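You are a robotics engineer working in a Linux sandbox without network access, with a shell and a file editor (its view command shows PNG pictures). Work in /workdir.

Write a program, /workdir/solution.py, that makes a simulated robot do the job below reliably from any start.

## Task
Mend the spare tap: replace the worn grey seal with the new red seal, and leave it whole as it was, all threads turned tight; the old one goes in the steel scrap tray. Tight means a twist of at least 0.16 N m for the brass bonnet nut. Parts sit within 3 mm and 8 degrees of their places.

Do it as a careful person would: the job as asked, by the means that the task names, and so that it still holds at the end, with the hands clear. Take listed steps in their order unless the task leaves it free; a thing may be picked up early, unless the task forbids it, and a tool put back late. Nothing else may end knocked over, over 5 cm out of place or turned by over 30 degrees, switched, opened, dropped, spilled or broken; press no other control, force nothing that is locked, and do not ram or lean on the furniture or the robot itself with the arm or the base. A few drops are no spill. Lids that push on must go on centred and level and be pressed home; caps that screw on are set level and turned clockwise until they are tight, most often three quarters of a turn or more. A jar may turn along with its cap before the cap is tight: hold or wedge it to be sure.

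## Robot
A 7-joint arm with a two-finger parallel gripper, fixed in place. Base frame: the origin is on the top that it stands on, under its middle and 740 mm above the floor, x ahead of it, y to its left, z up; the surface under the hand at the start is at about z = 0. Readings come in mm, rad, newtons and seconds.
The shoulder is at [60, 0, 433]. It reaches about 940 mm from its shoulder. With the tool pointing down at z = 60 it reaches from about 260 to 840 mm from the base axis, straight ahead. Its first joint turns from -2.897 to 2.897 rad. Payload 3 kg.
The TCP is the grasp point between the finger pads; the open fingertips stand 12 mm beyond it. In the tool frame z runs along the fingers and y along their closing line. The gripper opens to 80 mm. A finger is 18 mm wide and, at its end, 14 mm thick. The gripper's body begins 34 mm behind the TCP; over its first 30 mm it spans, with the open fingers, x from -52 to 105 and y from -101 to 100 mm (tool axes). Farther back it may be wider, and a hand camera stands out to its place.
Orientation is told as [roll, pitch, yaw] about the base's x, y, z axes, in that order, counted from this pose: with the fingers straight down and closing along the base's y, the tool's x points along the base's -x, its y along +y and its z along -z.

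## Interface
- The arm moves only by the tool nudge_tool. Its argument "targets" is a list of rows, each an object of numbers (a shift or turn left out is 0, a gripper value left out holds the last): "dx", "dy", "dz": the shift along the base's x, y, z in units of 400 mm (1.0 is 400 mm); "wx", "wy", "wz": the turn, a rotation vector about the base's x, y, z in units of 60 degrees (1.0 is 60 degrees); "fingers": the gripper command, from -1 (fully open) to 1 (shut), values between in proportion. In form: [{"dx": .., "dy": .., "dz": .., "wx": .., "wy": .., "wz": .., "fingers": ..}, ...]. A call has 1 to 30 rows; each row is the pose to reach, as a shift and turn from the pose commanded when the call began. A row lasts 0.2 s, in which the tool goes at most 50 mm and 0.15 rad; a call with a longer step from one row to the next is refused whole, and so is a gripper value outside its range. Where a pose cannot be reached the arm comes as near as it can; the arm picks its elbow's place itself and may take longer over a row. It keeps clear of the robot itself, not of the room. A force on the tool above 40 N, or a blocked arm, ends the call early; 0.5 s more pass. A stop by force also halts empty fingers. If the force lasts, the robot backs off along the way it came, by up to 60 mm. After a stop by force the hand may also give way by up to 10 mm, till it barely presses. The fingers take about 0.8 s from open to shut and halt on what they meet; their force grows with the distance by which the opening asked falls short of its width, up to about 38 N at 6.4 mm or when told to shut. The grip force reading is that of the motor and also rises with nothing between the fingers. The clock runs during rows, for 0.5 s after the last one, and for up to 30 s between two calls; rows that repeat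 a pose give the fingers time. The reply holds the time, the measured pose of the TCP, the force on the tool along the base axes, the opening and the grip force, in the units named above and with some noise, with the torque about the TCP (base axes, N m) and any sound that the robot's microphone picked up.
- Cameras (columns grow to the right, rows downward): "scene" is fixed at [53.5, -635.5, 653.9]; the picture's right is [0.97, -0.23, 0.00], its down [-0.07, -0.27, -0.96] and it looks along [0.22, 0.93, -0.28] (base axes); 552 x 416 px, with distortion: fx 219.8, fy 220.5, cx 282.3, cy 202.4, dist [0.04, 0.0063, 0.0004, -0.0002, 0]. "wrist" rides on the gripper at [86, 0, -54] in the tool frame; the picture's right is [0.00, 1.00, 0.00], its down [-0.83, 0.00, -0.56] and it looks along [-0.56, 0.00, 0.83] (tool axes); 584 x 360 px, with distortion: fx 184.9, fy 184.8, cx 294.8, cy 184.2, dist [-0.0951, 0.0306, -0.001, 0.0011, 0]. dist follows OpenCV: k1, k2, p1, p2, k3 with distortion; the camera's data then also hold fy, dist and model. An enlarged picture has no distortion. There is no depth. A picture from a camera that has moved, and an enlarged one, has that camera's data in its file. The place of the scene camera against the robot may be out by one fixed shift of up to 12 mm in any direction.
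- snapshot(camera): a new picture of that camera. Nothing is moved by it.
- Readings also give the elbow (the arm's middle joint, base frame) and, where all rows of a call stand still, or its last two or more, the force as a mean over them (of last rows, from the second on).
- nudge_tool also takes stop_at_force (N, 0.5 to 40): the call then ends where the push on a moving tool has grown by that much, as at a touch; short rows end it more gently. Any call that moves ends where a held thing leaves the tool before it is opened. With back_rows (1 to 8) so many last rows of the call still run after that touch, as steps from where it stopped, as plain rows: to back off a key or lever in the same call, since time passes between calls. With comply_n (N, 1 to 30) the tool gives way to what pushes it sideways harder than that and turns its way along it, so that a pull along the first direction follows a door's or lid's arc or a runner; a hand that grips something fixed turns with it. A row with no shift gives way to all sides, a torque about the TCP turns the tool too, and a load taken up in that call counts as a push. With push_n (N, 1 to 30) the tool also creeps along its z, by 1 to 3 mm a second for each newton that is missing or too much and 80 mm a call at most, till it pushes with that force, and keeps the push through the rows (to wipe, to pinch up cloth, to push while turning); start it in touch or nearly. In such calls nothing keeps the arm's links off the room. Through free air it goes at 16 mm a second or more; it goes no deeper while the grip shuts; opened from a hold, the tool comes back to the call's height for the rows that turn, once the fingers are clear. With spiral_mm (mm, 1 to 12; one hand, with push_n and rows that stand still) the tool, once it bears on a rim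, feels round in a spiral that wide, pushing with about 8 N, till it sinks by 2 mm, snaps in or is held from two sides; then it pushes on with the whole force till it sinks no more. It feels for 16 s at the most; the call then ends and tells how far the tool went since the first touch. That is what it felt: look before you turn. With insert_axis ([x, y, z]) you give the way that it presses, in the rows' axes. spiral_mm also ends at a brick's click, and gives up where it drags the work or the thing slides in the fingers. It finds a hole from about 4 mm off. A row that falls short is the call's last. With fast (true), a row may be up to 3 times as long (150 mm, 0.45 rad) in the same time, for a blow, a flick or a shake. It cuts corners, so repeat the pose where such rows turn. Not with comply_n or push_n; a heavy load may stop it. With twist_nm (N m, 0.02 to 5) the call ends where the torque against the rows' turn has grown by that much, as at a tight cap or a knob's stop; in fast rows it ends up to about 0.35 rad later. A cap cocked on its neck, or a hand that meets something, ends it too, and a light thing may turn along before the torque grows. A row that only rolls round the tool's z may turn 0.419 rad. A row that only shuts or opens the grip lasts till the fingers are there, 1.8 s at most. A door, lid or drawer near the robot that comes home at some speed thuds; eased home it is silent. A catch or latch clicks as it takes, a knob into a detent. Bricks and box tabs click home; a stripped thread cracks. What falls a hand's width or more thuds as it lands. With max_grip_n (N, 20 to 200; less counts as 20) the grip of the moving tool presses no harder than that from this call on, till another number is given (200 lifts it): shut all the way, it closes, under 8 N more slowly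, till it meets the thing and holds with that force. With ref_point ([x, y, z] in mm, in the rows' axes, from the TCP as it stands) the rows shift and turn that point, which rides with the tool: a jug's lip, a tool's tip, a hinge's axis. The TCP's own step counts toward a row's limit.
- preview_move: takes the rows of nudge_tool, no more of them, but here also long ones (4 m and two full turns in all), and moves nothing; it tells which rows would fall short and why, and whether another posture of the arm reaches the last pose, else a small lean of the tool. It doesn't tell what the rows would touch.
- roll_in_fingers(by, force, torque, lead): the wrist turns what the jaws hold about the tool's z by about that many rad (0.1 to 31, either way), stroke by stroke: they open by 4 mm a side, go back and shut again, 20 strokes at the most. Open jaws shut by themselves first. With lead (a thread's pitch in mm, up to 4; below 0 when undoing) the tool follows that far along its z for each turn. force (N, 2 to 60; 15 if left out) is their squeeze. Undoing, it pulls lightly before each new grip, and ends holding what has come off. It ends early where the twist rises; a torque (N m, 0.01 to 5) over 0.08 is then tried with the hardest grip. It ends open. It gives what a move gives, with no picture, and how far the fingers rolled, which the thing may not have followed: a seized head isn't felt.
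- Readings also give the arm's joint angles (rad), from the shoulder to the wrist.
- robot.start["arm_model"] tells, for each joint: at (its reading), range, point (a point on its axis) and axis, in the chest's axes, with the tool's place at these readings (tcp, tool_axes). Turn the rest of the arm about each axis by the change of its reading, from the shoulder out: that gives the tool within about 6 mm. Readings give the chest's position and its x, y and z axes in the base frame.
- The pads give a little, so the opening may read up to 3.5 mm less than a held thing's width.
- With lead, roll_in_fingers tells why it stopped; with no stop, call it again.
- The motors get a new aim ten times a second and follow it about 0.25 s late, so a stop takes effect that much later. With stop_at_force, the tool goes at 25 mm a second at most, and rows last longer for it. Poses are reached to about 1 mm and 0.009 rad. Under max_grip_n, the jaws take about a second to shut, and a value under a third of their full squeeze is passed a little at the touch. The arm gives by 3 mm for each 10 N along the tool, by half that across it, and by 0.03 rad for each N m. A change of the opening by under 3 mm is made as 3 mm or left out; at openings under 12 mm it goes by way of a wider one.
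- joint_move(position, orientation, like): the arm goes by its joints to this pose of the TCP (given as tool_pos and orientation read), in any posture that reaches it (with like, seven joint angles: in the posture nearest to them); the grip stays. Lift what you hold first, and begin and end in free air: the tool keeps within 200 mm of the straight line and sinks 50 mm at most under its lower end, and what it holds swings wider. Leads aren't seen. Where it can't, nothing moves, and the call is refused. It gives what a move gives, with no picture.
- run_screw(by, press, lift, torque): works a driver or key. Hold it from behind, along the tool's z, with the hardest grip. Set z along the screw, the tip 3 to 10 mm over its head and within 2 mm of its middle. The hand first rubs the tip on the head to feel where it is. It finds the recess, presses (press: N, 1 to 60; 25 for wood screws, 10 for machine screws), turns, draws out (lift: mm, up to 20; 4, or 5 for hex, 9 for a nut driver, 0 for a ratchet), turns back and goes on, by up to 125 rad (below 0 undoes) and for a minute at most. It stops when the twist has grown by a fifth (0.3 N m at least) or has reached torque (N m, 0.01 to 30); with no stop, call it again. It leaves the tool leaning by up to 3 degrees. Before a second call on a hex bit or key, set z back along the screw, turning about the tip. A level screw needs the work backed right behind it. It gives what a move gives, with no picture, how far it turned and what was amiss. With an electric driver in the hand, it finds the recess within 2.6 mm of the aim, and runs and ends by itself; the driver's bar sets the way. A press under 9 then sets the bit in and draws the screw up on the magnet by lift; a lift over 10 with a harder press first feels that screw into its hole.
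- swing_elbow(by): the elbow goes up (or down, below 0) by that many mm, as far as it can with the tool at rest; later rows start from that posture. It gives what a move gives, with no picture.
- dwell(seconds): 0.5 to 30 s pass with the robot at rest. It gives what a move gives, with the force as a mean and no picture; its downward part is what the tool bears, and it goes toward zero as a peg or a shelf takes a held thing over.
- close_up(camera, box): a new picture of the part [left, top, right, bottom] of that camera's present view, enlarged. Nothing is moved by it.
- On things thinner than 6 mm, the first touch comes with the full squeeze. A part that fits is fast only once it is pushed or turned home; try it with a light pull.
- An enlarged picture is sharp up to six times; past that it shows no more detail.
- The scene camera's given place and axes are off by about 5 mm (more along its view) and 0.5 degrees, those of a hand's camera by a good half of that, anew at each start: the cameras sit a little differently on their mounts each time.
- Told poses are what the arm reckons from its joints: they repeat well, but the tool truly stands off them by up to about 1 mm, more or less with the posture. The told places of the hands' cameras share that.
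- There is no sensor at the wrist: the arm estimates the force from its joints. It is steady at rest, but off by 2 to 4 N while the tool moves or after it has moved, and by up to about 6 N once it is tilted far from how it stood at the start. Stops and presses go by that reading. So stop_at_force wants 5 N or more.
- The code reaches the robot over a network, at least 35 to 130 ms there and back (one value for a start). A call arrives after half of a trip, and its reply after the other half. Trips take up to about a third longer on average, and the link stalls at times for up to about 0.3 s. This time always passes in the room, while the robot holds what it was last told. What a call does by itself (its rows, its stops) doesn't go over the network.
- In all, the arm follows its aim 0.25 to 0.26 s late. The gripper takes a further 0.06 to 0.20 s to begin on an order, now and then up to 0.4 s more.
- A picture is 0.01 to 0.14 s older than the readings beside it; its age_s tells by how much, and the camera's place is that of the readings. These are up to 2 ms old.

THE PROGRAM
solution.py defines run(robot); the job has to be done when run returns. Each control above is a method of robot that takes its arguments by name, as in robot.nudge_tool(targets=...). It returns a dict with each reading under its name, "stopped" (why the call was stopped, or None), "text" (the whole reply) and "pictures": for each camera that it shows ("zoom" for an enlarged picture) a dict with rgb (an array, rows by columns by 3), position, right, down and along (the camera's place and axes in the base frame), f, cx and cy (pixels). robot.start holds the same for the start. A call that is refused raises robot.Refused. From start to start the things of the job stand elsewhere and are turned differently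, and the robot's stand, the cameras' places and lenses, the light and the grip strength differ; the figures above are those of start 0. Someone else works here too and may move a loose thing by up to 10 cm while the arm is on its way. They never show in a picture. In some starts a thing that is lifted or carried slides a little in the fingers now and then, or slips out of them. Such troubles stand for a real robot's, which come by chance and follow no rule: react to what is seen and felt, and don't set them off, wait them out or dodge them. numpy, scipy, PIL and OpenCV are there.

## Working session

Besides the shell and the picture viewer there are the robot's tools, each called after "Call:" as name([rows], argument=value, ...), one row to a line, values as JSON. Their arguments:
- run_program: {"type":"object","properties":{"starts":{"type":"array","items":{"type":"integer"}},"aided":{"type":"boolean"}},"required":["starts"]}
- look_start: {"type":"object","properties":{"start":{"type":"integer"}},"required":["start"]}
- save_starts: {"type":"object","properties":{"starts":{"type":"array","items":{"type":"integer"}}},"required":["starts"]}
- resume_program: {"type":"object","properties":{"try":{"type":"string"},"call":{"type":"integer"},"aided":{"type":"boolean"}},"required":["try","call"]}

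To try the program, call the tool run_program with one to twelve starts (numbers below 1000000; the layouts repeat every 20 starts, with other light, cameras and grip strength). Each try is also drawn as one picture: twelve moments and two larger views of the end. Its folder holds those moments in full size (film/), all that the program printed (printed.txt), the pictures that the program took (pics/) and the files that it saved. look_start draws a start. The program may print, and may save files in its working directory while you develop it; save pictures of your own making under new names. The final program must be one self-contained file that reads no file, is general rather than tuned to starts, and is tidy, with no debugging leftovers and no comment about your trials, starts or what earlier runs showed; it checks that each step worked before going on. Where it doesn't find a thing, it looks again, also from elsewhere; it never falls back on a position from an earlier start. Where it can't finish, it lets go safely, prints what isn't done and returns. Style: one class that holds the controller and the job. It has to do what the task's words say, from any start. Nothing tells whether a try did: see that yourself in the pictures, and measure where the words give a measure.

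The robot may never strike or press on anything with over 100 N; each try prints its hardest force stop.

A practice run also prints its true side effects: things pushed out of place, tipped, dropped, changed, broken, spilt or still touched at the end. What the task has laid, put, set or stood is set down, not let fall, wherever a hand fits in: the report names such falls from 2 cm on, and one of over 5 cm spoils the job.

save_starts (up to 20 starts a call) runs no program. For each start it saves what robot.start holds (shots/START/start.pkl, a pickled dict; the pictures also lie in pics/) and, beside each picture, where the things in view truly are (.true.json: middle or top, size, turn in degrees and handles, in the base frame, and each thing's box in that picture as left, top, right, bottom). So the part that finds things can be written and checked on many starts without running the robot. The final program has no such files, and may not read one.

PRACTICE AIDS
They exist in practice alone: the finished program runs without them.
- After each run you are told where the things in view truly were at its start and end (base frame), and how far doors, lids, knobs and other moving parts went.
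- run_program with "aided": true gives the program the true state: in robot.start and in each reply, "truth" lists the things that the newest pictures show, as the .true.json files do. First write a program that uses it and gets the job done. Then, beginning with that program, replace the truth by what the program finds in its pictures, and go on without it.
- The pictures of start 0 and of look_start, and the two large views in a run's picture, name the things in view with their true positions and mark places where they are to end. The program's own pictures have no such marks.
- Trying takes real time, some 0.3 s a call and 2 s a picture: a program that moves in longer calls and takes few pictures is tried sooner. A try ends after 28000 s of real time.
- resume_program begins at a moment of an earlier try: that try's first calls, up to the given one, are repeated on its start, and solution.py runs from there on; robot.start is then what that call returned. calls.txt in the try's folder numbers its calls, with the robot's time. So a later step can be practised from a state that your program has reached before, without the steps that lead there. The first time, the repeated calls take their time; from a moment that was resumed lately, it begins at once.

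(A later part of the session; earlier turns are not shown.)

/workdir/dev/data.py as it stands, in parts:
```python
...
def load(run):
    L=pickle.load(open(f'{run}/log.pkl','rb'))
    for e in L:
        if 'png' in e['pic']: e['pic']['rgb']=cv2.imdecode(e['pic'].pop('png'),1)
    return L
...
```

View /workdir/runs/069_start314/film.png

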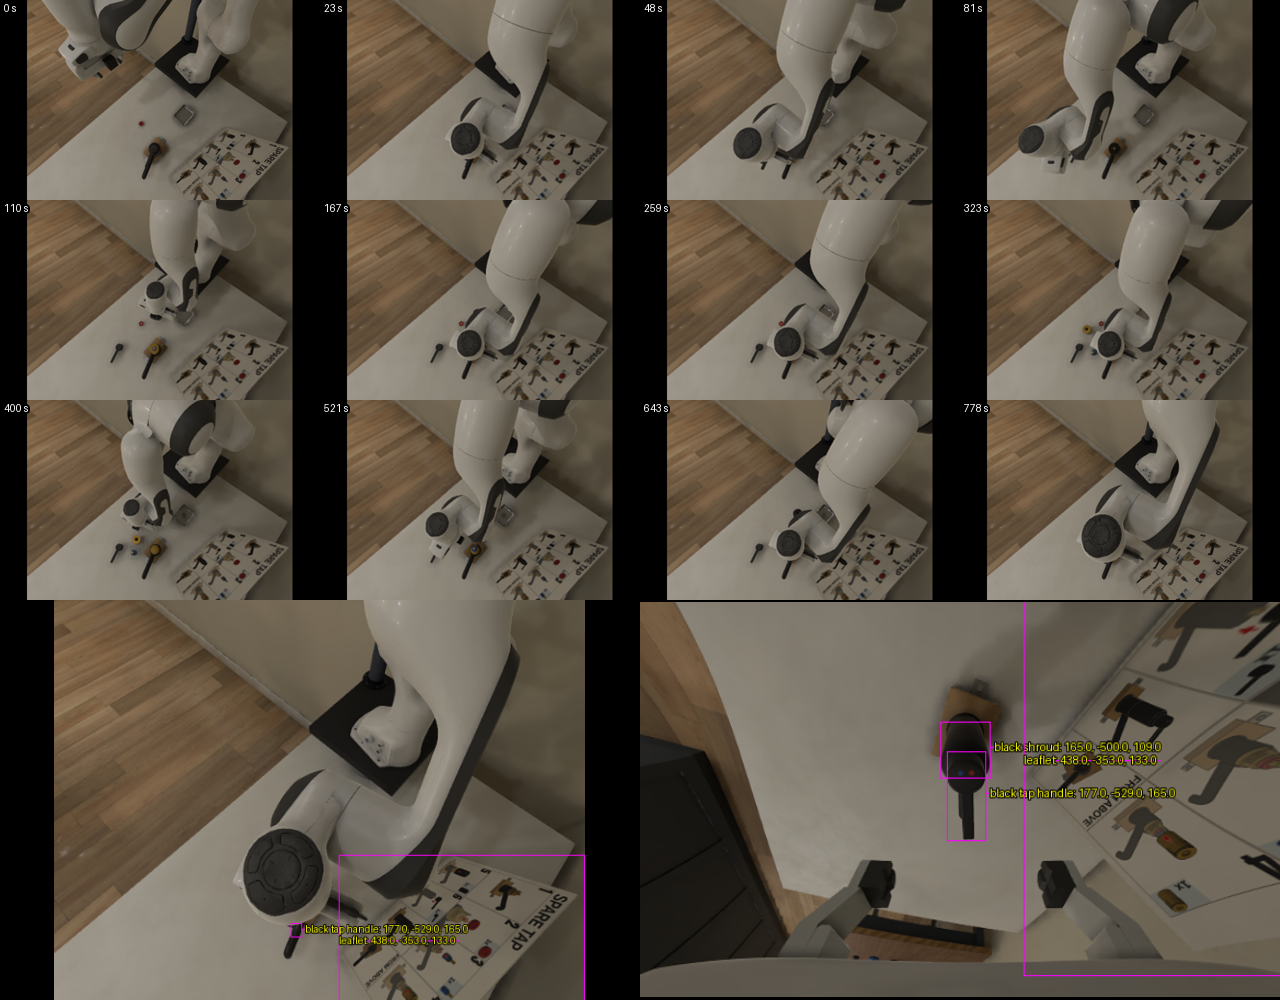

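View /workdir/runs/069_start319/film.png

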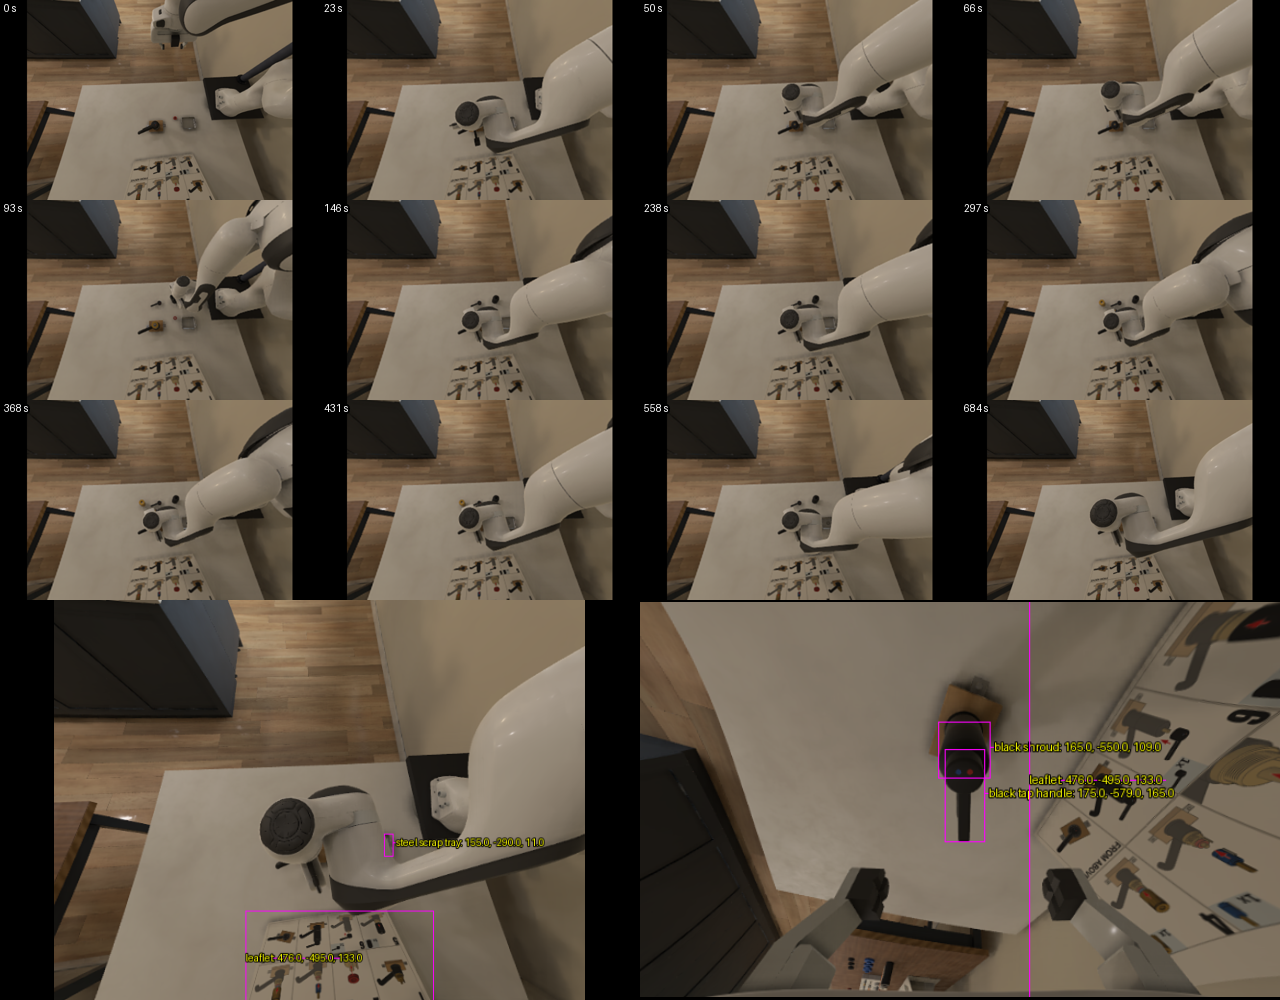

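```bash
cd /workdir; cat > dev/mz.py <<'E'
import sys,glob,json,cv2,numpy as np
rows=[]
for run in sys.argv[1:]:
    fs=sorted(glob.glob(f'/workdir/runs/{run}/pics/*_zoom.png'))
    fs=fs[len(fs)//2-3:]
    ims=[]
    for f in fs[:24]:
        im=cv2.resize(cv2.imread(f),(195,120),interpolation=cv2.INTER_AREA); im=np.clip(im*1.5,0,255).astype(np.uint8)
        cv2.putText(im,run[-3:]+':'+f.split('/')[-1][:3],(2,12),0,0.4,(0,255,255)); ims.append(im)
    ims+=[np.zeros_like(ims[0])]*(24-len(ims))
    rows+=[np.hstack(ims[k:k+8]) for k in (0,8,16)]
cv2.imwrite('/workdir/pics/g.png',np.vstack(rows))
E
python3 dev/mz.py 069_start314 069_start319
```

```text
(no output)
```

View /workdir/pics/g.png

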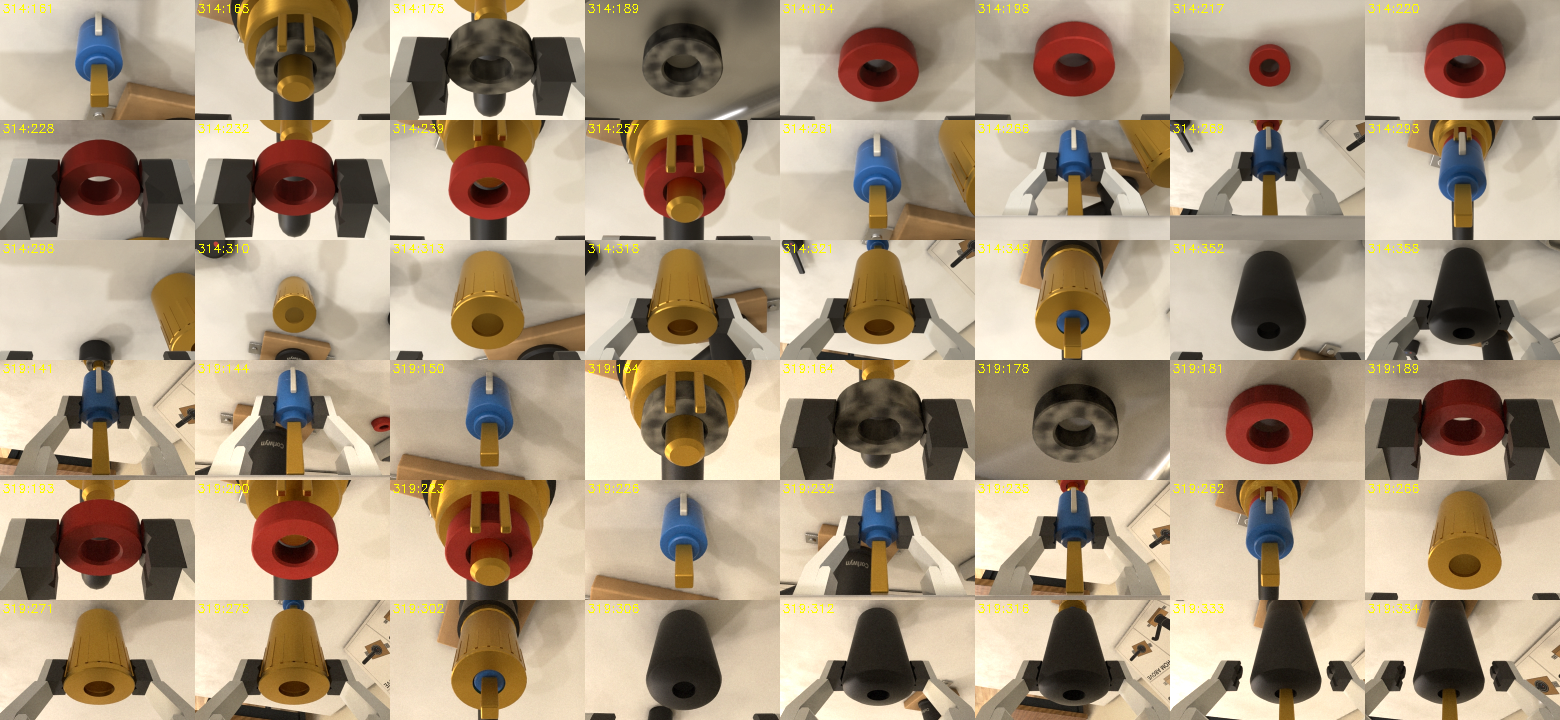

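Call:
run_program(starts=[321,322,323,324,325,326,327,328,338,347,349,353], aided=false)

```text
start 321: the program ran to its end; ended at 676 s after 331 calls; force stops 0; side effects: none; picture: runs/070_start321/film.png
truly, at the start (base frame, mm): new red seal middle [598.0, 388.0, 5.0], turned 68.0 degrees; black tap handle middle [492.0, 244.0, 163.0], turned 155.0 degrees; black shroud middle [506.0, 272.0, 109.0], turned 155.0 degrees; scrap top [682.0, 463.0, 4.0], turned -135.0 degrees
truly, at the end (base frame, mm): black tap handle middle [492.0, 245.0, 164.0], turned 155.0 degrees; black shroud middle [506.0, 272.0, 109.0], turned 155.0 degrees; worn grey seal middle [684.0, 465.0, 9.0], turned 140.0 degrees; scrap top [682.0, 463.0, 4.0], turned -135.0 degrees; leaflet middle [805.0, 255.0, 133.0], turned -119.0 degrees; steel scrap tray middle [682.0, 463.0, 11.0], turned -135.0 degrees
The tap is mended.

start 322: the program ran to its end; ended at 650 s after 318 calls; force stops 0; side effects: none; picture: runs/070_start322/film.png
truly, at the start (base frame, mm): new red seal middle [95.0, -299.0, 5.0], turned 30.0 degrees; black tap handle middle [322.0, -285.0, 163.0], turned -115.0 degrees; black shroud middle [293.0, -272.0, 109.0], turned -115.0 degrees; scrap top [177.0, -176.0, 4.0], turned -91.0 degrees
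truly, at the end (base frame, mm): black tap handle middle [321.0, -286.0, 164.0], turned -115.0 degrees; black shroud middle [293.0, -272.0, 109.0], turned -115.0 degrees; worn grey seal middle [172.0, -174.0, 9.0], turned -102.0 degrees; scrap top [178.0, -176.0, 4.0], turned -91.0 degrees; steel scrap tray middle [178.0, -176.0, 11.0], turned -91.0 degrees; leaflet middle [377.0, 0.0, 133.0], turned -48.0 degrees
The tap is mended.

start 323: the program ran to its end; ended at 653 s after 317 calls; force stops 1, the hardest at 40 N; side effects: none; picture: runs/070_start323/film.png
truly, at the start (base frame, mm): new red seal middle [187.0, -259.0, 5.0], turned 55.0 degrees; black tap handle middle [176.0, -480.0, 163.0], turned -160.0 degrees; black shroud middle [165.0, -450.0, 109.0], turned -160.0 degrees; scrap top [43.0, -341.0, 4.0], turned -96.0 degrees; leaflet middle [475.0, -370.0, 133.0], turned -98.0 degrees
truly, at the end (base frame, mm): black tap handle middle [176.0, -480.0, 164.0], turned -160.0 degrees; black shroud middle [165.0, -450.0, 109.0], turned -160.0 degrees; worn grey seal middle [36.0, -339.0, 9.0], turned -174.0 degrees; scrap top [43.0, -341.0, 4.0], turned -96.0 degrees; steel scrap tray middle [43.0, -341.0, 11.0], turned -96.0 degrees; leaflet middle [475.0, -370.0, 133.0], turned -98.0 degrees
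The tap is mended.

start 324: the program ran to its end; ended at 717 s after 350 calls; force stops 0; side effects: none; picture: runs/070_start324/film.png
truly, at the start (base frame, mm): new red seal middle [47.0, -458.0, 5.0], turned -63.0 degrees; black tap handle middle [176.0, -530.0, 163.0], turned -160.0 degrees; black shroud middle [165.0, -500.0, 109.0], turned -160.0 degrees; scrap top [43.0, -337.0, 4.0], turned 101.0 degrees; leaflet middle [459.0, -299.0, 133.0], turned -82.0 degrees
truly, at the end (base frame, mm): black tap handle middle [175.0, -530.0, 165.0], turned -160.0 degrees; black shroud middle [165.0, -500.0, 109.0], turned -160.0 degrees; steel scrap tray middle [43.0, -337.0, 11.0], turned 101.0 degrees; leaflet middle [459.0, -299.0, 133.0], turned -82.0 degrees
Trying again: the handle is not where it was.
Trying again: the fingers missed the handle.
The tap is mended.

start 325: the program ran to its end; ended at 664 s after 326 calls; force stops 0; side effects: none; picture: runs/070_start325/film.png
truly, at the start (base frame, mm): new red seal middle [242.0, -183.0, 5.0], turned 176.0 degrees; black tap handle middle [428.0, -321.0, 163.0], turned -115.0 degrees; black shroud middle [400.0, -307.0, 109.0], turned -115.0 degrees; scrap top [309.0, -376.0, 4.0], turned -88.0 degrees; leaflet middle [407.0, 25.0, 133.0], turned -40.0 degrees
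truly, at the end (base frame, mm): black tap handle middle [428.0, -321.0, 164.0], turned -115.0 degrees; black shroud middle [400.0, -307.0, 109.0], turned -115.0 degrees; worn grey seal middle [310.0, -377.0, 9.0], turned -52.0 degrees; scrap top [309.0, -376.0, 4.0], turned -88.0 degrees; steel scrap tray middle [309.0, -376.0, 11.0], turned -88.0 degrees; leaflet middle [407.0, 25.0, 133.0], turned -40.0 degrees
Trying again: the handle slipped.
The tap is mended.

start 326: the program ran to its end; ended at 660 s after 342 calls; force stops 0; side effects: none; picture: runs/070_start326/film.png
truly, at the start (base frame, mm): new red seal middle [166.0, 703.0, 5.0], turned 70.0 degrees; black tap handle middle [276.0, 420.0, 163.0], turned -160.0 degrees; black shroud middle [265.0, 450.0, 109.0], turned -160.0 degrees; scrap top [249.0, 609.0, 4.0], turned 163.0 degrees
truly, at the end (base frame, mm): black tap handle middle [276.0, 420.0, 165.0], turned -160.0 degrees; black shroud middle [265.0, 450.0, 109.0], turned -160.0 degrees; worn grey seal middle [249.0, 612.0, 9.0], turned -131.0 degrees; scrap top [249.0, 609.0, 4.0], turned 163.0 degrees; steel scrap tray middle [249.0, 609.0, 11.0], turned 163.0 degrees; leaflet middle [533.0, 454.0, 133.0], turned -76.0 degrees
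The tap is mended.

start 327: the program ran to its end; ended at 671 s after 323 calls; force stops 0; side effects: none; picture: runs/070_start327/film.png
truly, at the start (base frame, mm): new red seal middle [332.0, -209.0, 5.0], turned 132.0 degrees; black tap handle middle [428.0, -321.0, 163.0], turned -115.0 degrees; black shroud middle [400.0, -307.0, 109.0], turned -115.0 degrees; scrap top [189.0, -291.0, 4.0], turned 127.0 degrees; steel scrap tray middle [189.0, -291.0, 11.0], turned 127.0 degrees
truly, at the end (base frame, mm): black tap handle middle [427.0, -320.0, 165.0], turned -115.0 degrees; black shroud middle [400.0, -307.0, 109.0], turned -115.0 degrees; worn grey seal middle [188.0, -290.0, 9.0], turned -112.0 degrees; scrap top [189.0, -291.0, 4.0], turned 127.0 degrees; steel scrap tray middle [189.0, -291.0, 11.0], turned 127.0 degrees; leaflet middle [637.0, -71.0, 133.0], turned -48.0 degrees
The tap is mended.

start 328: the program ran to its end; ended at 744 s after 374 calls; force stops 1, the hardest at 40 N; side effects: none; picture: runs/070_start328/film.png
truly, at the start (base frame, mm): new red seal middle [30.0, -485.0, 5.0], turned -39.0 degrees; black tap handle middle [176.0, -580.0, 163.0], turned -160.0 degrees; black shroud middle [165.0, -550.0, 109.0], turned -160.0 degrees; scrap top [86.0, -352.0, 4.0], turned -177.0 degrees
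truly, at the end (base frame, mm): black tap handle middle [175.0, -580.0, 165.0], turned -159.0 degrees; black shroud middle [165.0, -550.0, 109.0], turned -150.0 degrees; leaflet middle [393.0, -530.0, 133.0], turned -74.0 degrees; steel scrap tray middle [86.0, -352.0, 11.0], turned -177.0 degrees
Trying again: the shroud clings to a finger.
The tap is mended.

start 338: the program ran to its end; ended at 707 s after 341 calls; force stops 1, the hardest at 78 N; side effects: none; picture: runs/070_start338/film.png
truly, at the start (base frame, mm): new red seal middle [169.0, -498.0, 5.0], turned -3.0 degrees; black tap handle middle [76.0, -529.0, 163.0], turned -160.0 degrees; black shroud middle [65.0, -500.0, 109.0], turned -160.0 degrees; scrap top [103.0, -324.0, 4.0], turned -177.0 degrees; steel scrap tray middle [103.0, -324.0, 11.0], turned -177.0 degrees
truly, at the end (base frame, mm): black tap handle middle [76.0, -530.0, 165.0], turned -160.0 degrees; black shroud middle [65.0, -500.0, 109.0], turned -160.0 degrees; worn grey seal middle [104.0, -327.0, 9.0], turned -157.0 degrees; scrap top [103.0, -324.0, 4.0], turned -177.0 degrees; steel scrap tray middle [103.0, -324.0, 11.0], turned -177.0 degrees; leaflet middle [353.0, -400.0, 133.0], turned -91.0 degrees
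Trying again: the nut is not where it was.
The tap is mended.

start 347: the program ran to its end; ended at 837 s after 410 calls; force stops 0; side effects: none; picture: runs/070_start347/film.png
truly, at the start (base frame, mm): new red seal middle [332.0, -209.0, 5.0], turned 132.0 degrees; black tap handle middle [428.0, -321.0, 163.0], turned -115.0 degrees; black shroud middle [400.0, -307.0, 109.0], turned -115.0 degrees; scrap top [189.0, -291.0, 4.0], turned 127.0 degrees; steel scrap tray middle [189.0, -291.0, 11.0], turned 127.0 degrees
truly, at the end (base frame, mm): black tap handle middle [427.0, -322.0, 165.0], turned -117.0 degrees; black shroud middle [400.0, -307.0, 109.0], turned -102.0 degrees; worn grey seal middle [187.0, -289.0, 9.0], turned -112.0 degrees; scrap top [189.0, -291.0, 4.0], turned 127.0 degrees; steel scrap tray middle [189.0, -291.0, 11.0], turned 127.0 degrees; leaflet middle [637.0, -71.0, 133.0], turned -48.0 degrees
Trying again: the nut slipped.
The tap is mended.

start 349: the program ran to its end; ended at 694 s after 323 calls; force stops 0; side effects: none; picture: runs/070_start349/film.png
truly, at the start (base frame, mm): new red seal middle [352.0, -221.0, 5.0], turned 173.0 degrees; black tap handle middle [499.0, -250.0, 163.0], turned -115.0 degrees; black shroud middle [470.0, -237.0, 109.0], turned -115.0 degrees; scrap top [402.0, -92.0, 4.0], turned -30.0 degrees
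truly, at the end (base frame, mm): black tap handle middle [498.0, -249.0, 165.0], turned -115.0 degrees; black shroud middle [470.0, -237.0, 109.0], turned -115.0 degrees; worn grey seal middle [402.0, -93.0, 9.0], turned -18.0 degrees; scrap top [402.0, -92.0, 4.0], turned -30.0 degrees; leaflet middle [599.0, -19.0, 133.0], turned -50.0 degrees; steel scrap tray middle [402.0, -92.0, 11.0], turned -30.0 degrees
The tap is mended.

start 353: the program ran to its end; ended at 824 s after 416 calls; force stops 0; side effects: none; picture: runs/070_start353/film.png
truly, at the start (base frame, mm): new red seal middle [527.0, 228.0, 5.0], turned -74.0 degrees; black tap handle middle [521.0, 124.0, 163.0], turned 110.0 degrees; black shroud middle [550.0, 135.0, 109.0], turned 110.0 degrees; scrap top [711.0, 77.0, 4.0], turned -64.0 degrees; leaflet middle [598.0, -190.0, 133.0], turned -175.0 degrees; steel scrap tray middle [711.0, 77.0, 11.0], turned -64.0 degrees
truly, at the end (base frame, mm): black tap handle middle [520.0, 124.0, 165.0], turned 110.0 degrees; black shroud middle [550.0, 135.0, 109.0], turned 110.0 degrees; worn grey seal middle [712.0, 78.0, 9.0], turned 112.0 degrees; scrap top [711.0, 77.0, 4.0], turned -64.0 degrees; steel scrap tray middle [711.0, 77.0, 11.0], turned -64.0 degrees; leaflet middle [598.0, -190.0, 133.0], turned -175.0 degrees
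Trying again: the new seal sits askew on its post.
Trying again: the handle slipped.
The tap is mended.
```

```bash
cd /workdir; cmp solution.py dev/main.py && echo same; for s in 338 347 328; do echo == $s; cat runs/070_start$s/printed.txt; grep -v -E "s (nudge_tool|joint_move|close_up|snapshot|roll_in_fingers)$" runs/070_start$s/calls.txt | head; ls runs/070_start$s/pics | grep png | tr '\n' ' '; done; cat dev/debug.py
```

```text
same
== 338
Trying again: the nut is not where it was.
The tap is mended.
000_scene.png 000_wrist.png 005_wrist.png 006_zoom.png 008_wrist.png 009_zoom.png 011_wrist.png 013_zoom.png 015_wrist.png 016_zoom.png 019_wrist.png 020_zoom.png 022_zoom.png 025_zoom.png 027_zoom.png 030_zoom.png 041_zoom.png 047_zoom.png 053_zoom.png 059_zoom.png 067_zoom.png 072_zoom.png 077_zoom.png 078_zoom.png 080_zoom.png 086_zoom.png 116_zoom.png 120_zoom.png 126_zoom.png 131_zoom.png 138_zoom.png 141_zoom.png 147_zoom.png 151_zoom.png 161_zoom.png 165_wrist.png 174_zoom.png 178_zoom.png 186_zoom.png 189_zoom.png 196_zoom.png 214_zoom.png 217_zoom.png 222_zoom.png 225_zoom.png 252_zoom.png 256_zoom.png 262_wrist.png 264_wrist.png 268_zoom.png 271_zoom.png 277_zoom.png 281_zoom.png 307_zoom.png 314_zoom.png 319_zoom.png 323_zoom.png 343_zoom.png 344_zoom.png 348_zoom.png 352_zoom.png 357_zoom.png 362_zoom.png 380_zoom.png == 347
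Trying again: the nut slipped.
The tap is mended.
000_scene.png 000_wrist.png 006_wrist.png 007_zoom.png 009_wrist.png 010_zoom.png 013_wrist.png 014_zoom.png 016_wrist.png 017_zoom.png 020_wrist.png 021_zoom.png 023_zoom.png 026_zoom.png 028_zoom.png 031_zoom.png 043_zoom.png 052_zoom.png 058_zoom.png 064_zoom.png 072_zoom.png 077_zoom.png 082_zoom.png 083_zoom.png 085_zoom.png 091_zoom.png 121_zoom.png 125_zoom.png 131_zoom.png 135_zoom.png 142_zoom.png 145_zoom.png 151_zoom.png 155_zoom.png 164_zoom.png 168_wrist.png 177_zoom.png 181_zoom.png 189_zoom.png 192_zoom.png 200_zoom.png 220_zoom.png 223_zoom.png 228_zoom.png 232_zoom.png 258_zoom.png 262_zoom.png 267_zoom.png 273_wrist.png 275_wrist.png 280_zoom.png 284_zoom.png 288_zoom.png 291_zoom.png 300_zoom.png 304_zoom.png 310_zoom.png 322_zoom.png 327_zoom.png 332_zoom.png 348_zoom.png 351_zoom.png 356_zoom.png 361_zoom.png 384_zoom.png 388_zoom.png 393_zoom.png 398_zoom.png 415_zoom.png 416_zoom.png 419_zoom.png 424_zoom.png 429_zoom.png 433_zoom.png 454_zoom.png == 328
Trying again: the shroud clings to a finger.
The tap is mended.
000_scene.png 000_wrist.png 005_wrist.png 006_zoom.png 008_wrist.png 009_zoom.png 011_wrist.png 012_zoom.png 015_wrist.png 016_zoom.png 019_wrist.png 020_zoom.png 022_zoom.png 025_zoom.png 027_zoom.png 030_zoom.png 041_zoom.png 047_zoom.png 053_zoom.png 059_zoom.png 067_zoom.png 072_zoom.png 077_zoom.png 079_zoom.png 085_zoom.png 108_zoom.png 109_zoom.png 113_zoom.png 116_zoom.png 123_zoom.png 128_zoom.png 133_zoom.png 134_zoom.png 136_zoom.png 141_zoom.png 165_zoom.png 171_zoom.png 177_zoom.png 184_zoom.png 191_zoom.png 194_zoom.png 200_zoom.png 204_zoom.png 212_zoom.png 217_wrist.png 225_zoom.png 229_zoom.png 236_zoom.png 239_zoom.png 247_zoom.png 274_zoom.png 278_zoom.png 283_zoom.png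 286_zoom.png 314_zoom.png 318_zoom.png 323_zoom.png 327_zoom.png 354_zoom.png 358_zoom.png 364_zoom.png 368_zoom.png 386_zoom.png 387_zoom.png 390_zoom.png 394_zoom.png 399_zoom.png 403_zoom.png 418_zoom.png 

# ============================ development harness ============================
import sys, io, pickle, traceback, time as _time
TN = {"handle": "black tap handle", "shroud": "black shroud", "nut": "brass bonnet nut", "cartridge": "blue tap cartridge", "old seal": "worn grey seal", "new seal": "new red seal"}
def _r(x, n=1): return np.round(np.asarray(x, float), n).tolist()
class Logged(TapRepair):
    def __init__(s, robot):
        s.matches = []; s.truth = {}; s.log = []; s.now = None; s.events = []; s.calls = 0; s.states = {}
        class Spy:
            def __getattr__(_, k):
                if k == 'start' and STATE: return {**robot.start, 'pictures': first['pictures']}
                f = getattr(robot, k)
                if k in ('start', 'Refused'): return f
                def g(**a):
                    s.states[s.calls] = pickle.dumps(s.state()); s.calls += 1
                    r = f(**a); s.note(r); return r
                return g
        first = robot.snapshot(camera='wrist') if STATE else robot.start
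        s.note(first)
        super().__init__(Spy())
        if STATE: vars(s).update({k: v for k, v in pickle.loads(STATE).items() if v is not None})
    def state(s):
        return {k: (dict((a, b.copy()) for a, b in v.items()) if k == 'places' else v) for k, v in vars(s).items() if k not in ('robot', 'log', 'now', 'events', 'calls', 'states', 'reply', 'hand', 'lens', 'truth', 'stopped', 'cur', 'matches', 'troubles')}
    def stack(s):
        f = sys._getframe(2); o = []
        while f:
            n = f.f_code.co_name
            if n not in ('run', 'attempt', 'moved', 'nudge', 'read', '<genexpr>', '<module>', 'view', 'close_up', 'close_up_of', '<listcomp>', '<lambda>') and hasattr(TapRepair, n) and (not o or o[-1] != n): o.append(n)
            f = f.f_back
        return '/'.join(o[::-1])
    def note(s, reply):
        if reply.get('truth') is not None and reply.get('pictures'):
            s.now = reply['truth']
            for t in reply['truth']: s.truth[t['name']] = t
        return reply
    def moved(s, reply, goal):
        r = reply
        extra = [l.split('; the commanded')[0][:150] for l in r['text'].split('\n') if l.split(':')[0] not in ('stops so far', 'time', 'tool_pos', 'orientation', 'wrist_force', 'torque', 'width', 'grip_force', 'joint angles', 'elbow', 'chest position', 'chest axes', "joints allow a turn about the tool's z of", 'mean force')]
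        q = r['joint angles']
        print(f"#{s.calls} {r['time']:.0f}", s.stack(), r['tool_pos'], 'F', r['wrist_force'], 'w', r['width'], r['grip_force'], 'q', _r([q[2], q[4], q[6]], 2), *extra)
        super().moved(reply, goal)
    def view(s, picture, on_wrist=True):
        v = super().view(picture, on_wrist)
        q = {k: x for k, x in picture.items() if k != 'rgb'}; q['png'] = cv2.imencode('.png', picture['rgb'])[1]
        s.log.append(dict(tag=s.stack(), name=getattr(s, 'cur', None), pic=q, hand=s.hand.copy(), width=s.reply['width'], truth=s.now, q=s.reply['joint angles'], wrist=on_wrist,
                          call=s.calls, state=pickle.loads(pickle.dumps(s.state()))))
        return v
    def true_pose(s, name, fresh=False):
        t = next((t for t in s.now or [] if t['name'] == TN[name]), None) if fresh else s.truth.get(TN[name])
        if t is None: return None, None
        yaw = np.radians(t['yaw'] + 90); c = np.array(t['centre'], float) - frame(yaw=yaw)[:3, :3] @ [{'handle': 31, 'cartridge': -2.3}.get(name, 0), 0, PARTS[name].height / 2]
        if name == 'handle' and t['tilt'] < 20: c[2] += 31 * np.sin(np.radians(t['tilt'])); c[:2] -= 12 * np.sin(np.radians(t['tilt'])) * np.array([np.cos(yaw), np.sin(yaw)])
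        return frame(c, yaw), t
    def report(s, what, name, pose, match):
        T, t = s.true_pose(name, True); D = inv(s.hand) @ pose
        m = f"   {what} {name} match {match:.2f} at {_r(pose[:3, 3])} rel {_r(D[:3, 3])} rot {_r(np.degrees(Rotation.from_matrix(D[:3, :3]).as_euler('ZYX')[:2]))}"
        if T is not None: m += f" | err {_r(D[:3, 3] - (inv(s.hand) @ T)[:3, 3])} yaw {np.degrees(wrap(yaw_of(pose) - yaw_of(T))):.1f} truetilt {t['tilt']}"
        print(m); s.log[-1].setdefault('fits', []).append((name, pose, match))
    def fit(s, view, name, pose, freedom, *a, **k):
        p, m = super().fit(view, name, pose, freedom, *a, **k)
        s.matches.append(m)
        if not a and not k and len(freedom) < 6: s.report('fit', name, p, m)
        return p, m
    def calibrate(s, sightings):
        ok = super().calibrate(sightings); T, t = s.true_pose('shroud')
        print('   cal', _r(s.mount[:3, 3], 1), 'tap', _r(s.tap[:2, 3]), round(np.degrees(yaw_of(s.tap)), 1), len(sightings), *([] if T is None else ['err', _r((inv(T) @ s.tap)[:2, 3]), round(np.degrees(wrap(yaw_of(s.tap) - yaw_of(T))), 1)]))
        return ok
    def attempt(s, step, name):
        s.cur = name; print('=====', step.__name__, name)
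        def spy(f):
            def g(n):
                try: return f(n)
                except LookupError as e:
                    print('EVENT', f"#{s.calls} {s.reply['time']:.0f}s", repr(e)[:60].replace('LookupError', ''), 'hand', _r(s.hand[:3, 3], 0), 'w', s.reply['width'], '<-', '/'.join(x.name for x in traceback.extract_tb(e.__traceback__)[1:] if x.name not in ('moved', 'nudge'))); raise
            return g
        return super().attempt(spy(step), name)
    def survey(s):
        super().survey(); T = s.truth; o = ''
        if 'scrap' in T and 'new red seal' in T: o = f"tray err {_r(s.tray[:2, 3] - T['scrap']['top'][:2], 0)} seal err {_r(s.places['new seal'][:2, 3] - T['new red seal']['centre'][:2], 0)}"
        print('   survey tray', _r(s.tray[:2, 3], 0), 'seal', _r(s.places['new seal'][:2, 3], 0), 'leaflet', None if s.leaflet is None else _r(s.leaflet[:2, 3], 0), o)
    def recognise(s, name, spot):
        s.matches = []; p = super().recognise(name, spot); s.amount = max(s.matches); T, t = s.true_pose(name, True)
        s.log[-1]['spot'] = spot; s.log[-1]['name'] = name
        print('EVENT recognise', name, _r(spot, 0), round(s.amount, 2), None if p is None else (_r(apply(p, [0, 0, PARTS[name].height / 2]), 0), 'yaw', round(np.degrees(yaw_of(p))) - 90, 'tilt', round(np.degrees(tilt_of(p)))), t and (t['centre'], t['yaw'], t['tilt']))
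        return p
Aided = Logged
X = None
def run(robot):
    out = sys.stdout; sys.stdout = buf = io.StringIO(); t0 = _time.process_time()
    j = (X or (Aided if AIDED else Logged))(robot)
    try: j.run()
    except Exception: print('CRASH', traceback.format_exc()[-700:])
    finally:
        try: j.snapshot()
        except Exception: pass
        sys.stdout = out; text = buf.getvalue(); open('trace.txt', 'w').write(text); pickle.dump(j.log, open('log.pkl', 'wb')); j.states[j.calls] = pickle.dumps(j.state()); pickle.dump(j.states, open('states.pkl', 'wb'))
        for l in text.split('\n'):
            if l.startswith(('EVENT', 'Stopped', 'The tap')): print(l[:260].split('Not done')[0])
        if 'CRASH' in text: print(text[text.index('CRASH'):])
        print('cpu', round(_time.process_time() - t0))
```

View /workdir/runs/070_start338/film.png

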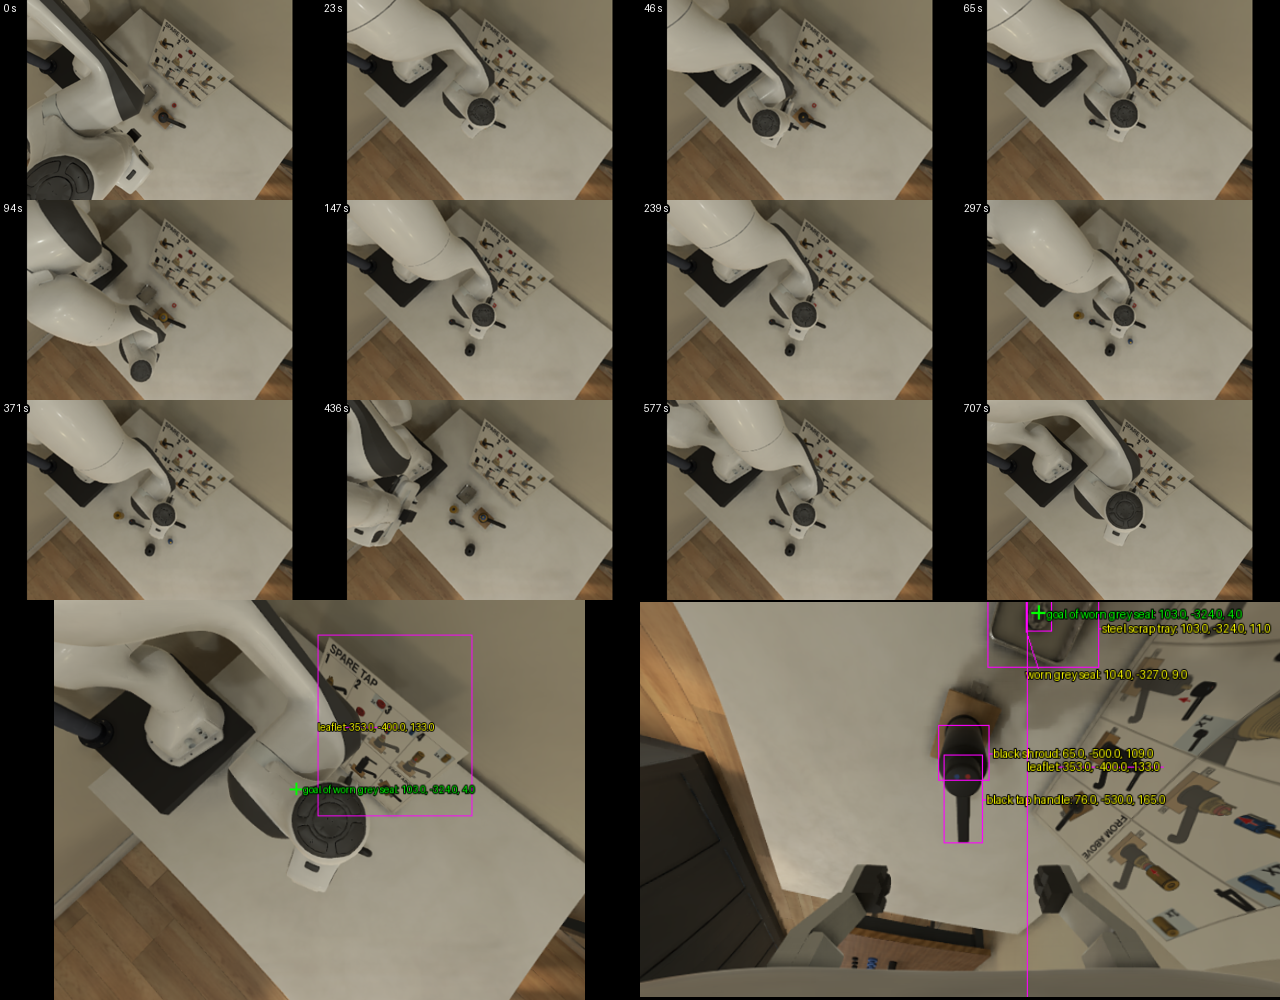

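View /workdir/runs/070_start347/film.png

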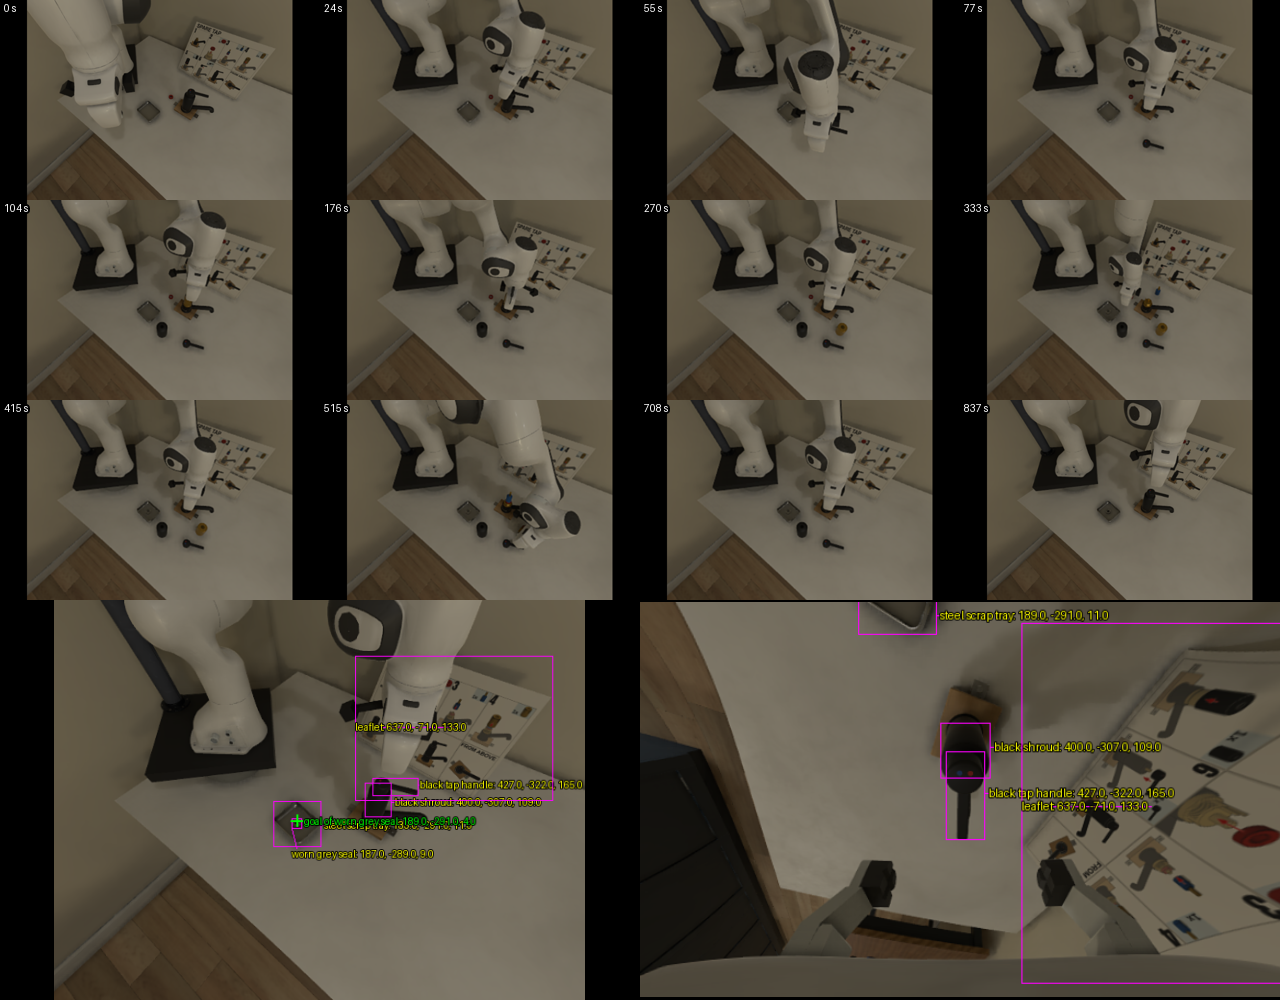

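```bash
cd /workdir; ./p - <<'E'
import cv2,numpy as np
fs=['069_start319/pics/144_zoom.png','070_start347/pics/077_zoom.png','070_start347/pics/388_zoom.png','070_start347/pics/393_zoom.png','070_start347/pics/398_zoom.png','070_start347/pics/415_zoom.png','070_start328/pics/085_zoom.png','070_start328/pics/108_zoom.png','070_start328/pics/113_zoom.png']
ims=[]
for f in fs:
    im=cv2.resize(cv2.imread('/workdir/runs/'+f),(500,308),interpolation=cv2.INTER_AREA); im=(255*(im/255.)**0.55).astype(np.uint8)
    cv2.putText(im,f[9:12]+':'+f.split('/')[-1][:3],(2,14),0,0.5,(0,255,255)); ims.append(im)
cv2.imwrite('/workdir/pics/g.png',np.vstack([np.hstack(ims[k:k+3]) for k in (0,3,6)]))
E
cat start0/pics/000_scene.true.json 2>/dev/null | head -c 600; ls shots/0 shots/0/pics; python3 - <<'E'
import json,glob
for f in glob.glob('/workdir/shots/0/pics/*.true.json'):
    for t in json.load(open(f)) if isinstance(json.load(open(f)),list) else [json.load(open(f))]:
        print(str(t)[:400])
    break
E
```

```text
shots/0:
pics
start.pkl

shots/0/pics:
000_scene.json
000_scene.png
000_scene.true.json
000_wrist.json
000_wrist.png
000_wrist.true.json
{'time_s': 0.0, 'things': [{'name': 'new red seal', 'centre': [391.0, 67.0, 5.0], 'size': [28.0, 27.0, 9.0], 'yaw': 91.0, 'tilt': 0, 'foot_top_z': [0.0, 9.0], 'box': [219, 137, 230, 147]}, {'name': 'black tap handle', 'centre': [579.0, 76.0, 163.0], 'size': [36.0, 98.0, 24.0], 'yaw': -70.0, 'tilt': 4, 'foot_top_z': [147.0, 178.0], 'box': [209, 214, 236, 243]}, {'name': 'black shroud', 'centre': [5
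```

View /workdir/pics/g.png

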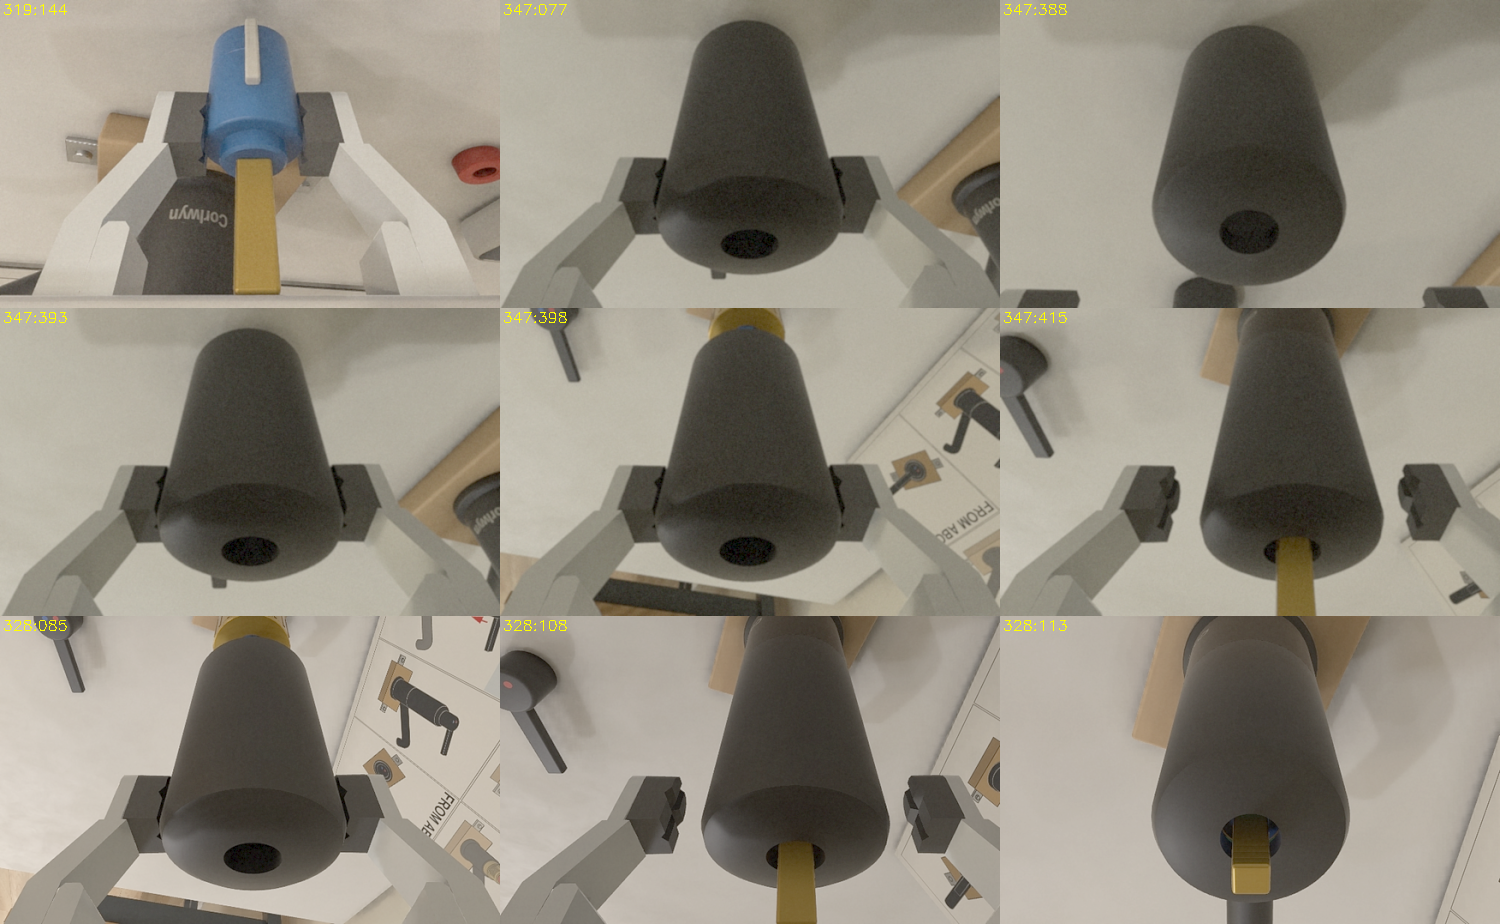

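```bash
cd /workdir; grep -h -i -o -E "stopped:.{0,40}" runs/06[1567]*/trace.txt | sed -E 's/[0-9.]+/N/g' | sort | uniq -c | sort -rn | head -20; grep -i -E "40 N|above|over [0-9]+ N|force stop|collision" runs/05[456]*/trace.txt runs/06[1567]*/trace.txt | cut -c1-300 | head -40
```

```text
     44 stopped: the twist at the wrist rose to the torq
     44 stopped: it has come off its thread and is still
      8 stopped: the held thing left the tool
      6 stopped: it turns too hard, or the strokes slip,
      2 Stopped: the shroud was not foundN Not done: tak
      1 stopped: the force on the tool passed its limit 
      1 Stopped: there is no room for the hand at the nu
      1 Stopped: the nut does not come undoneN Not done:
runs/054_start155/trace.txt:#340 735 put_on/push [115.1, 500.4, 167.3] F [0.2, 1.3, -0.4] w 35.5 42.2 q [0.07, -0.07, -3.11] stopped in row 4: the force on the tool passed its limit at 40 N (the readings are from after the stop)
runs/056_start178/trace.txt:#176 360 put_on/press_seal_home/push [64.8, -500.9, 130.0] F [3.1, 0.2, -1.4] w 17.5 0.1 q [-0.0, 0.02, -0.36] stopped in row 1: the force on the tool passed its limit at 40 N (the readings are from after the stop)
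runs/061_start183/trace.txt:#286 629 put_on/release/twist_free/slide [164.8, -443.5, 137.1] F [-1.2, 2.5, 1.7] w 61.2 0.0 q [0.05, -0.09, -0.47] stopped in row 5: the force on the tool passed its limit at 40 N (the readings are from after the stop)
runs/061_start188/trace.txt:#61 89 take_off/move_aside/set_down/park/lower/slide [-57.5, -365.2, 70.3] F [-1.0, 1.2, 2.7] w 52.8 35.2 q [0.0, 0.06, -0.71] stopped in row 6: the force on the tool passed its limit at 40 N (the readings are from after the stop)
runs/061_start189/trace.txt:#61 91 take_off/move_aside/set_down/park/lower/slide [316.2, -346.9, 70.4] F [-2.0, 0.6, -0.2] w 52.9 29.2 q [-0.02, 0.24, -0.68] stopped in row 6: the force on the tool passed its limit at 40 N (the readings are from after the stop)
runs/061_start189/trace.txt:#150 533 take_off/move_aside/pick/unscrew/roll [470.0, -235.6, 160.7] F [-2.8, 0.2, 2.7] w 10.8 29.7 q [0.57, -0.6, -3.19] stopped: the force on the tool passed its limit at 40 N (the readings are from after the stop) fingers rolled: -3.246 strokes: 3
runs/065_start205/trace.txt:#177 354 put_on/press_seal_home/push [400.6, -307.8, 130.0] F [-1.5, 1.2, 6.2] w 16.6 0.3 q [-0.01, 0.01, -0.3] stopped in row 3: the force on the tool passed its limit at 40 N (the readings are from after the stop)
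runs/066_start207/trace.txt:#174 356 put_on/press_seal_home/lower/slide [399.6, -307.5, 129.9] F [-0.5, -1.0, 0.5] w 16.6 0.1 q [-0.01, 0.02, -0.32] stopped in row 7: the force on the tool passed its limit at 40 N (the readings are from after the stop)
runs/066_start207/trace.txt:#308 658 put_on/push [400.4, -308.3, 167.1] F [-0.1, 0.6, 1.1] w 35.1 36.4 q [0.0, -0.02, -0.29] stopped in row 2: the force on the tool passed its limit at 40 N (the readings are from after the stop)
runs/067_start228/trace.txt:#169 343 put_on/press_seal_home/push [165.4, -549.9, 130.3] F [-0.2, -0.7, 2.2] w 17.2 0.0 q [-0.01, 0.01, -0.16] stopped in row 4: the force on the tool passed its limit at 40 N (the readings are from after the stop)
```

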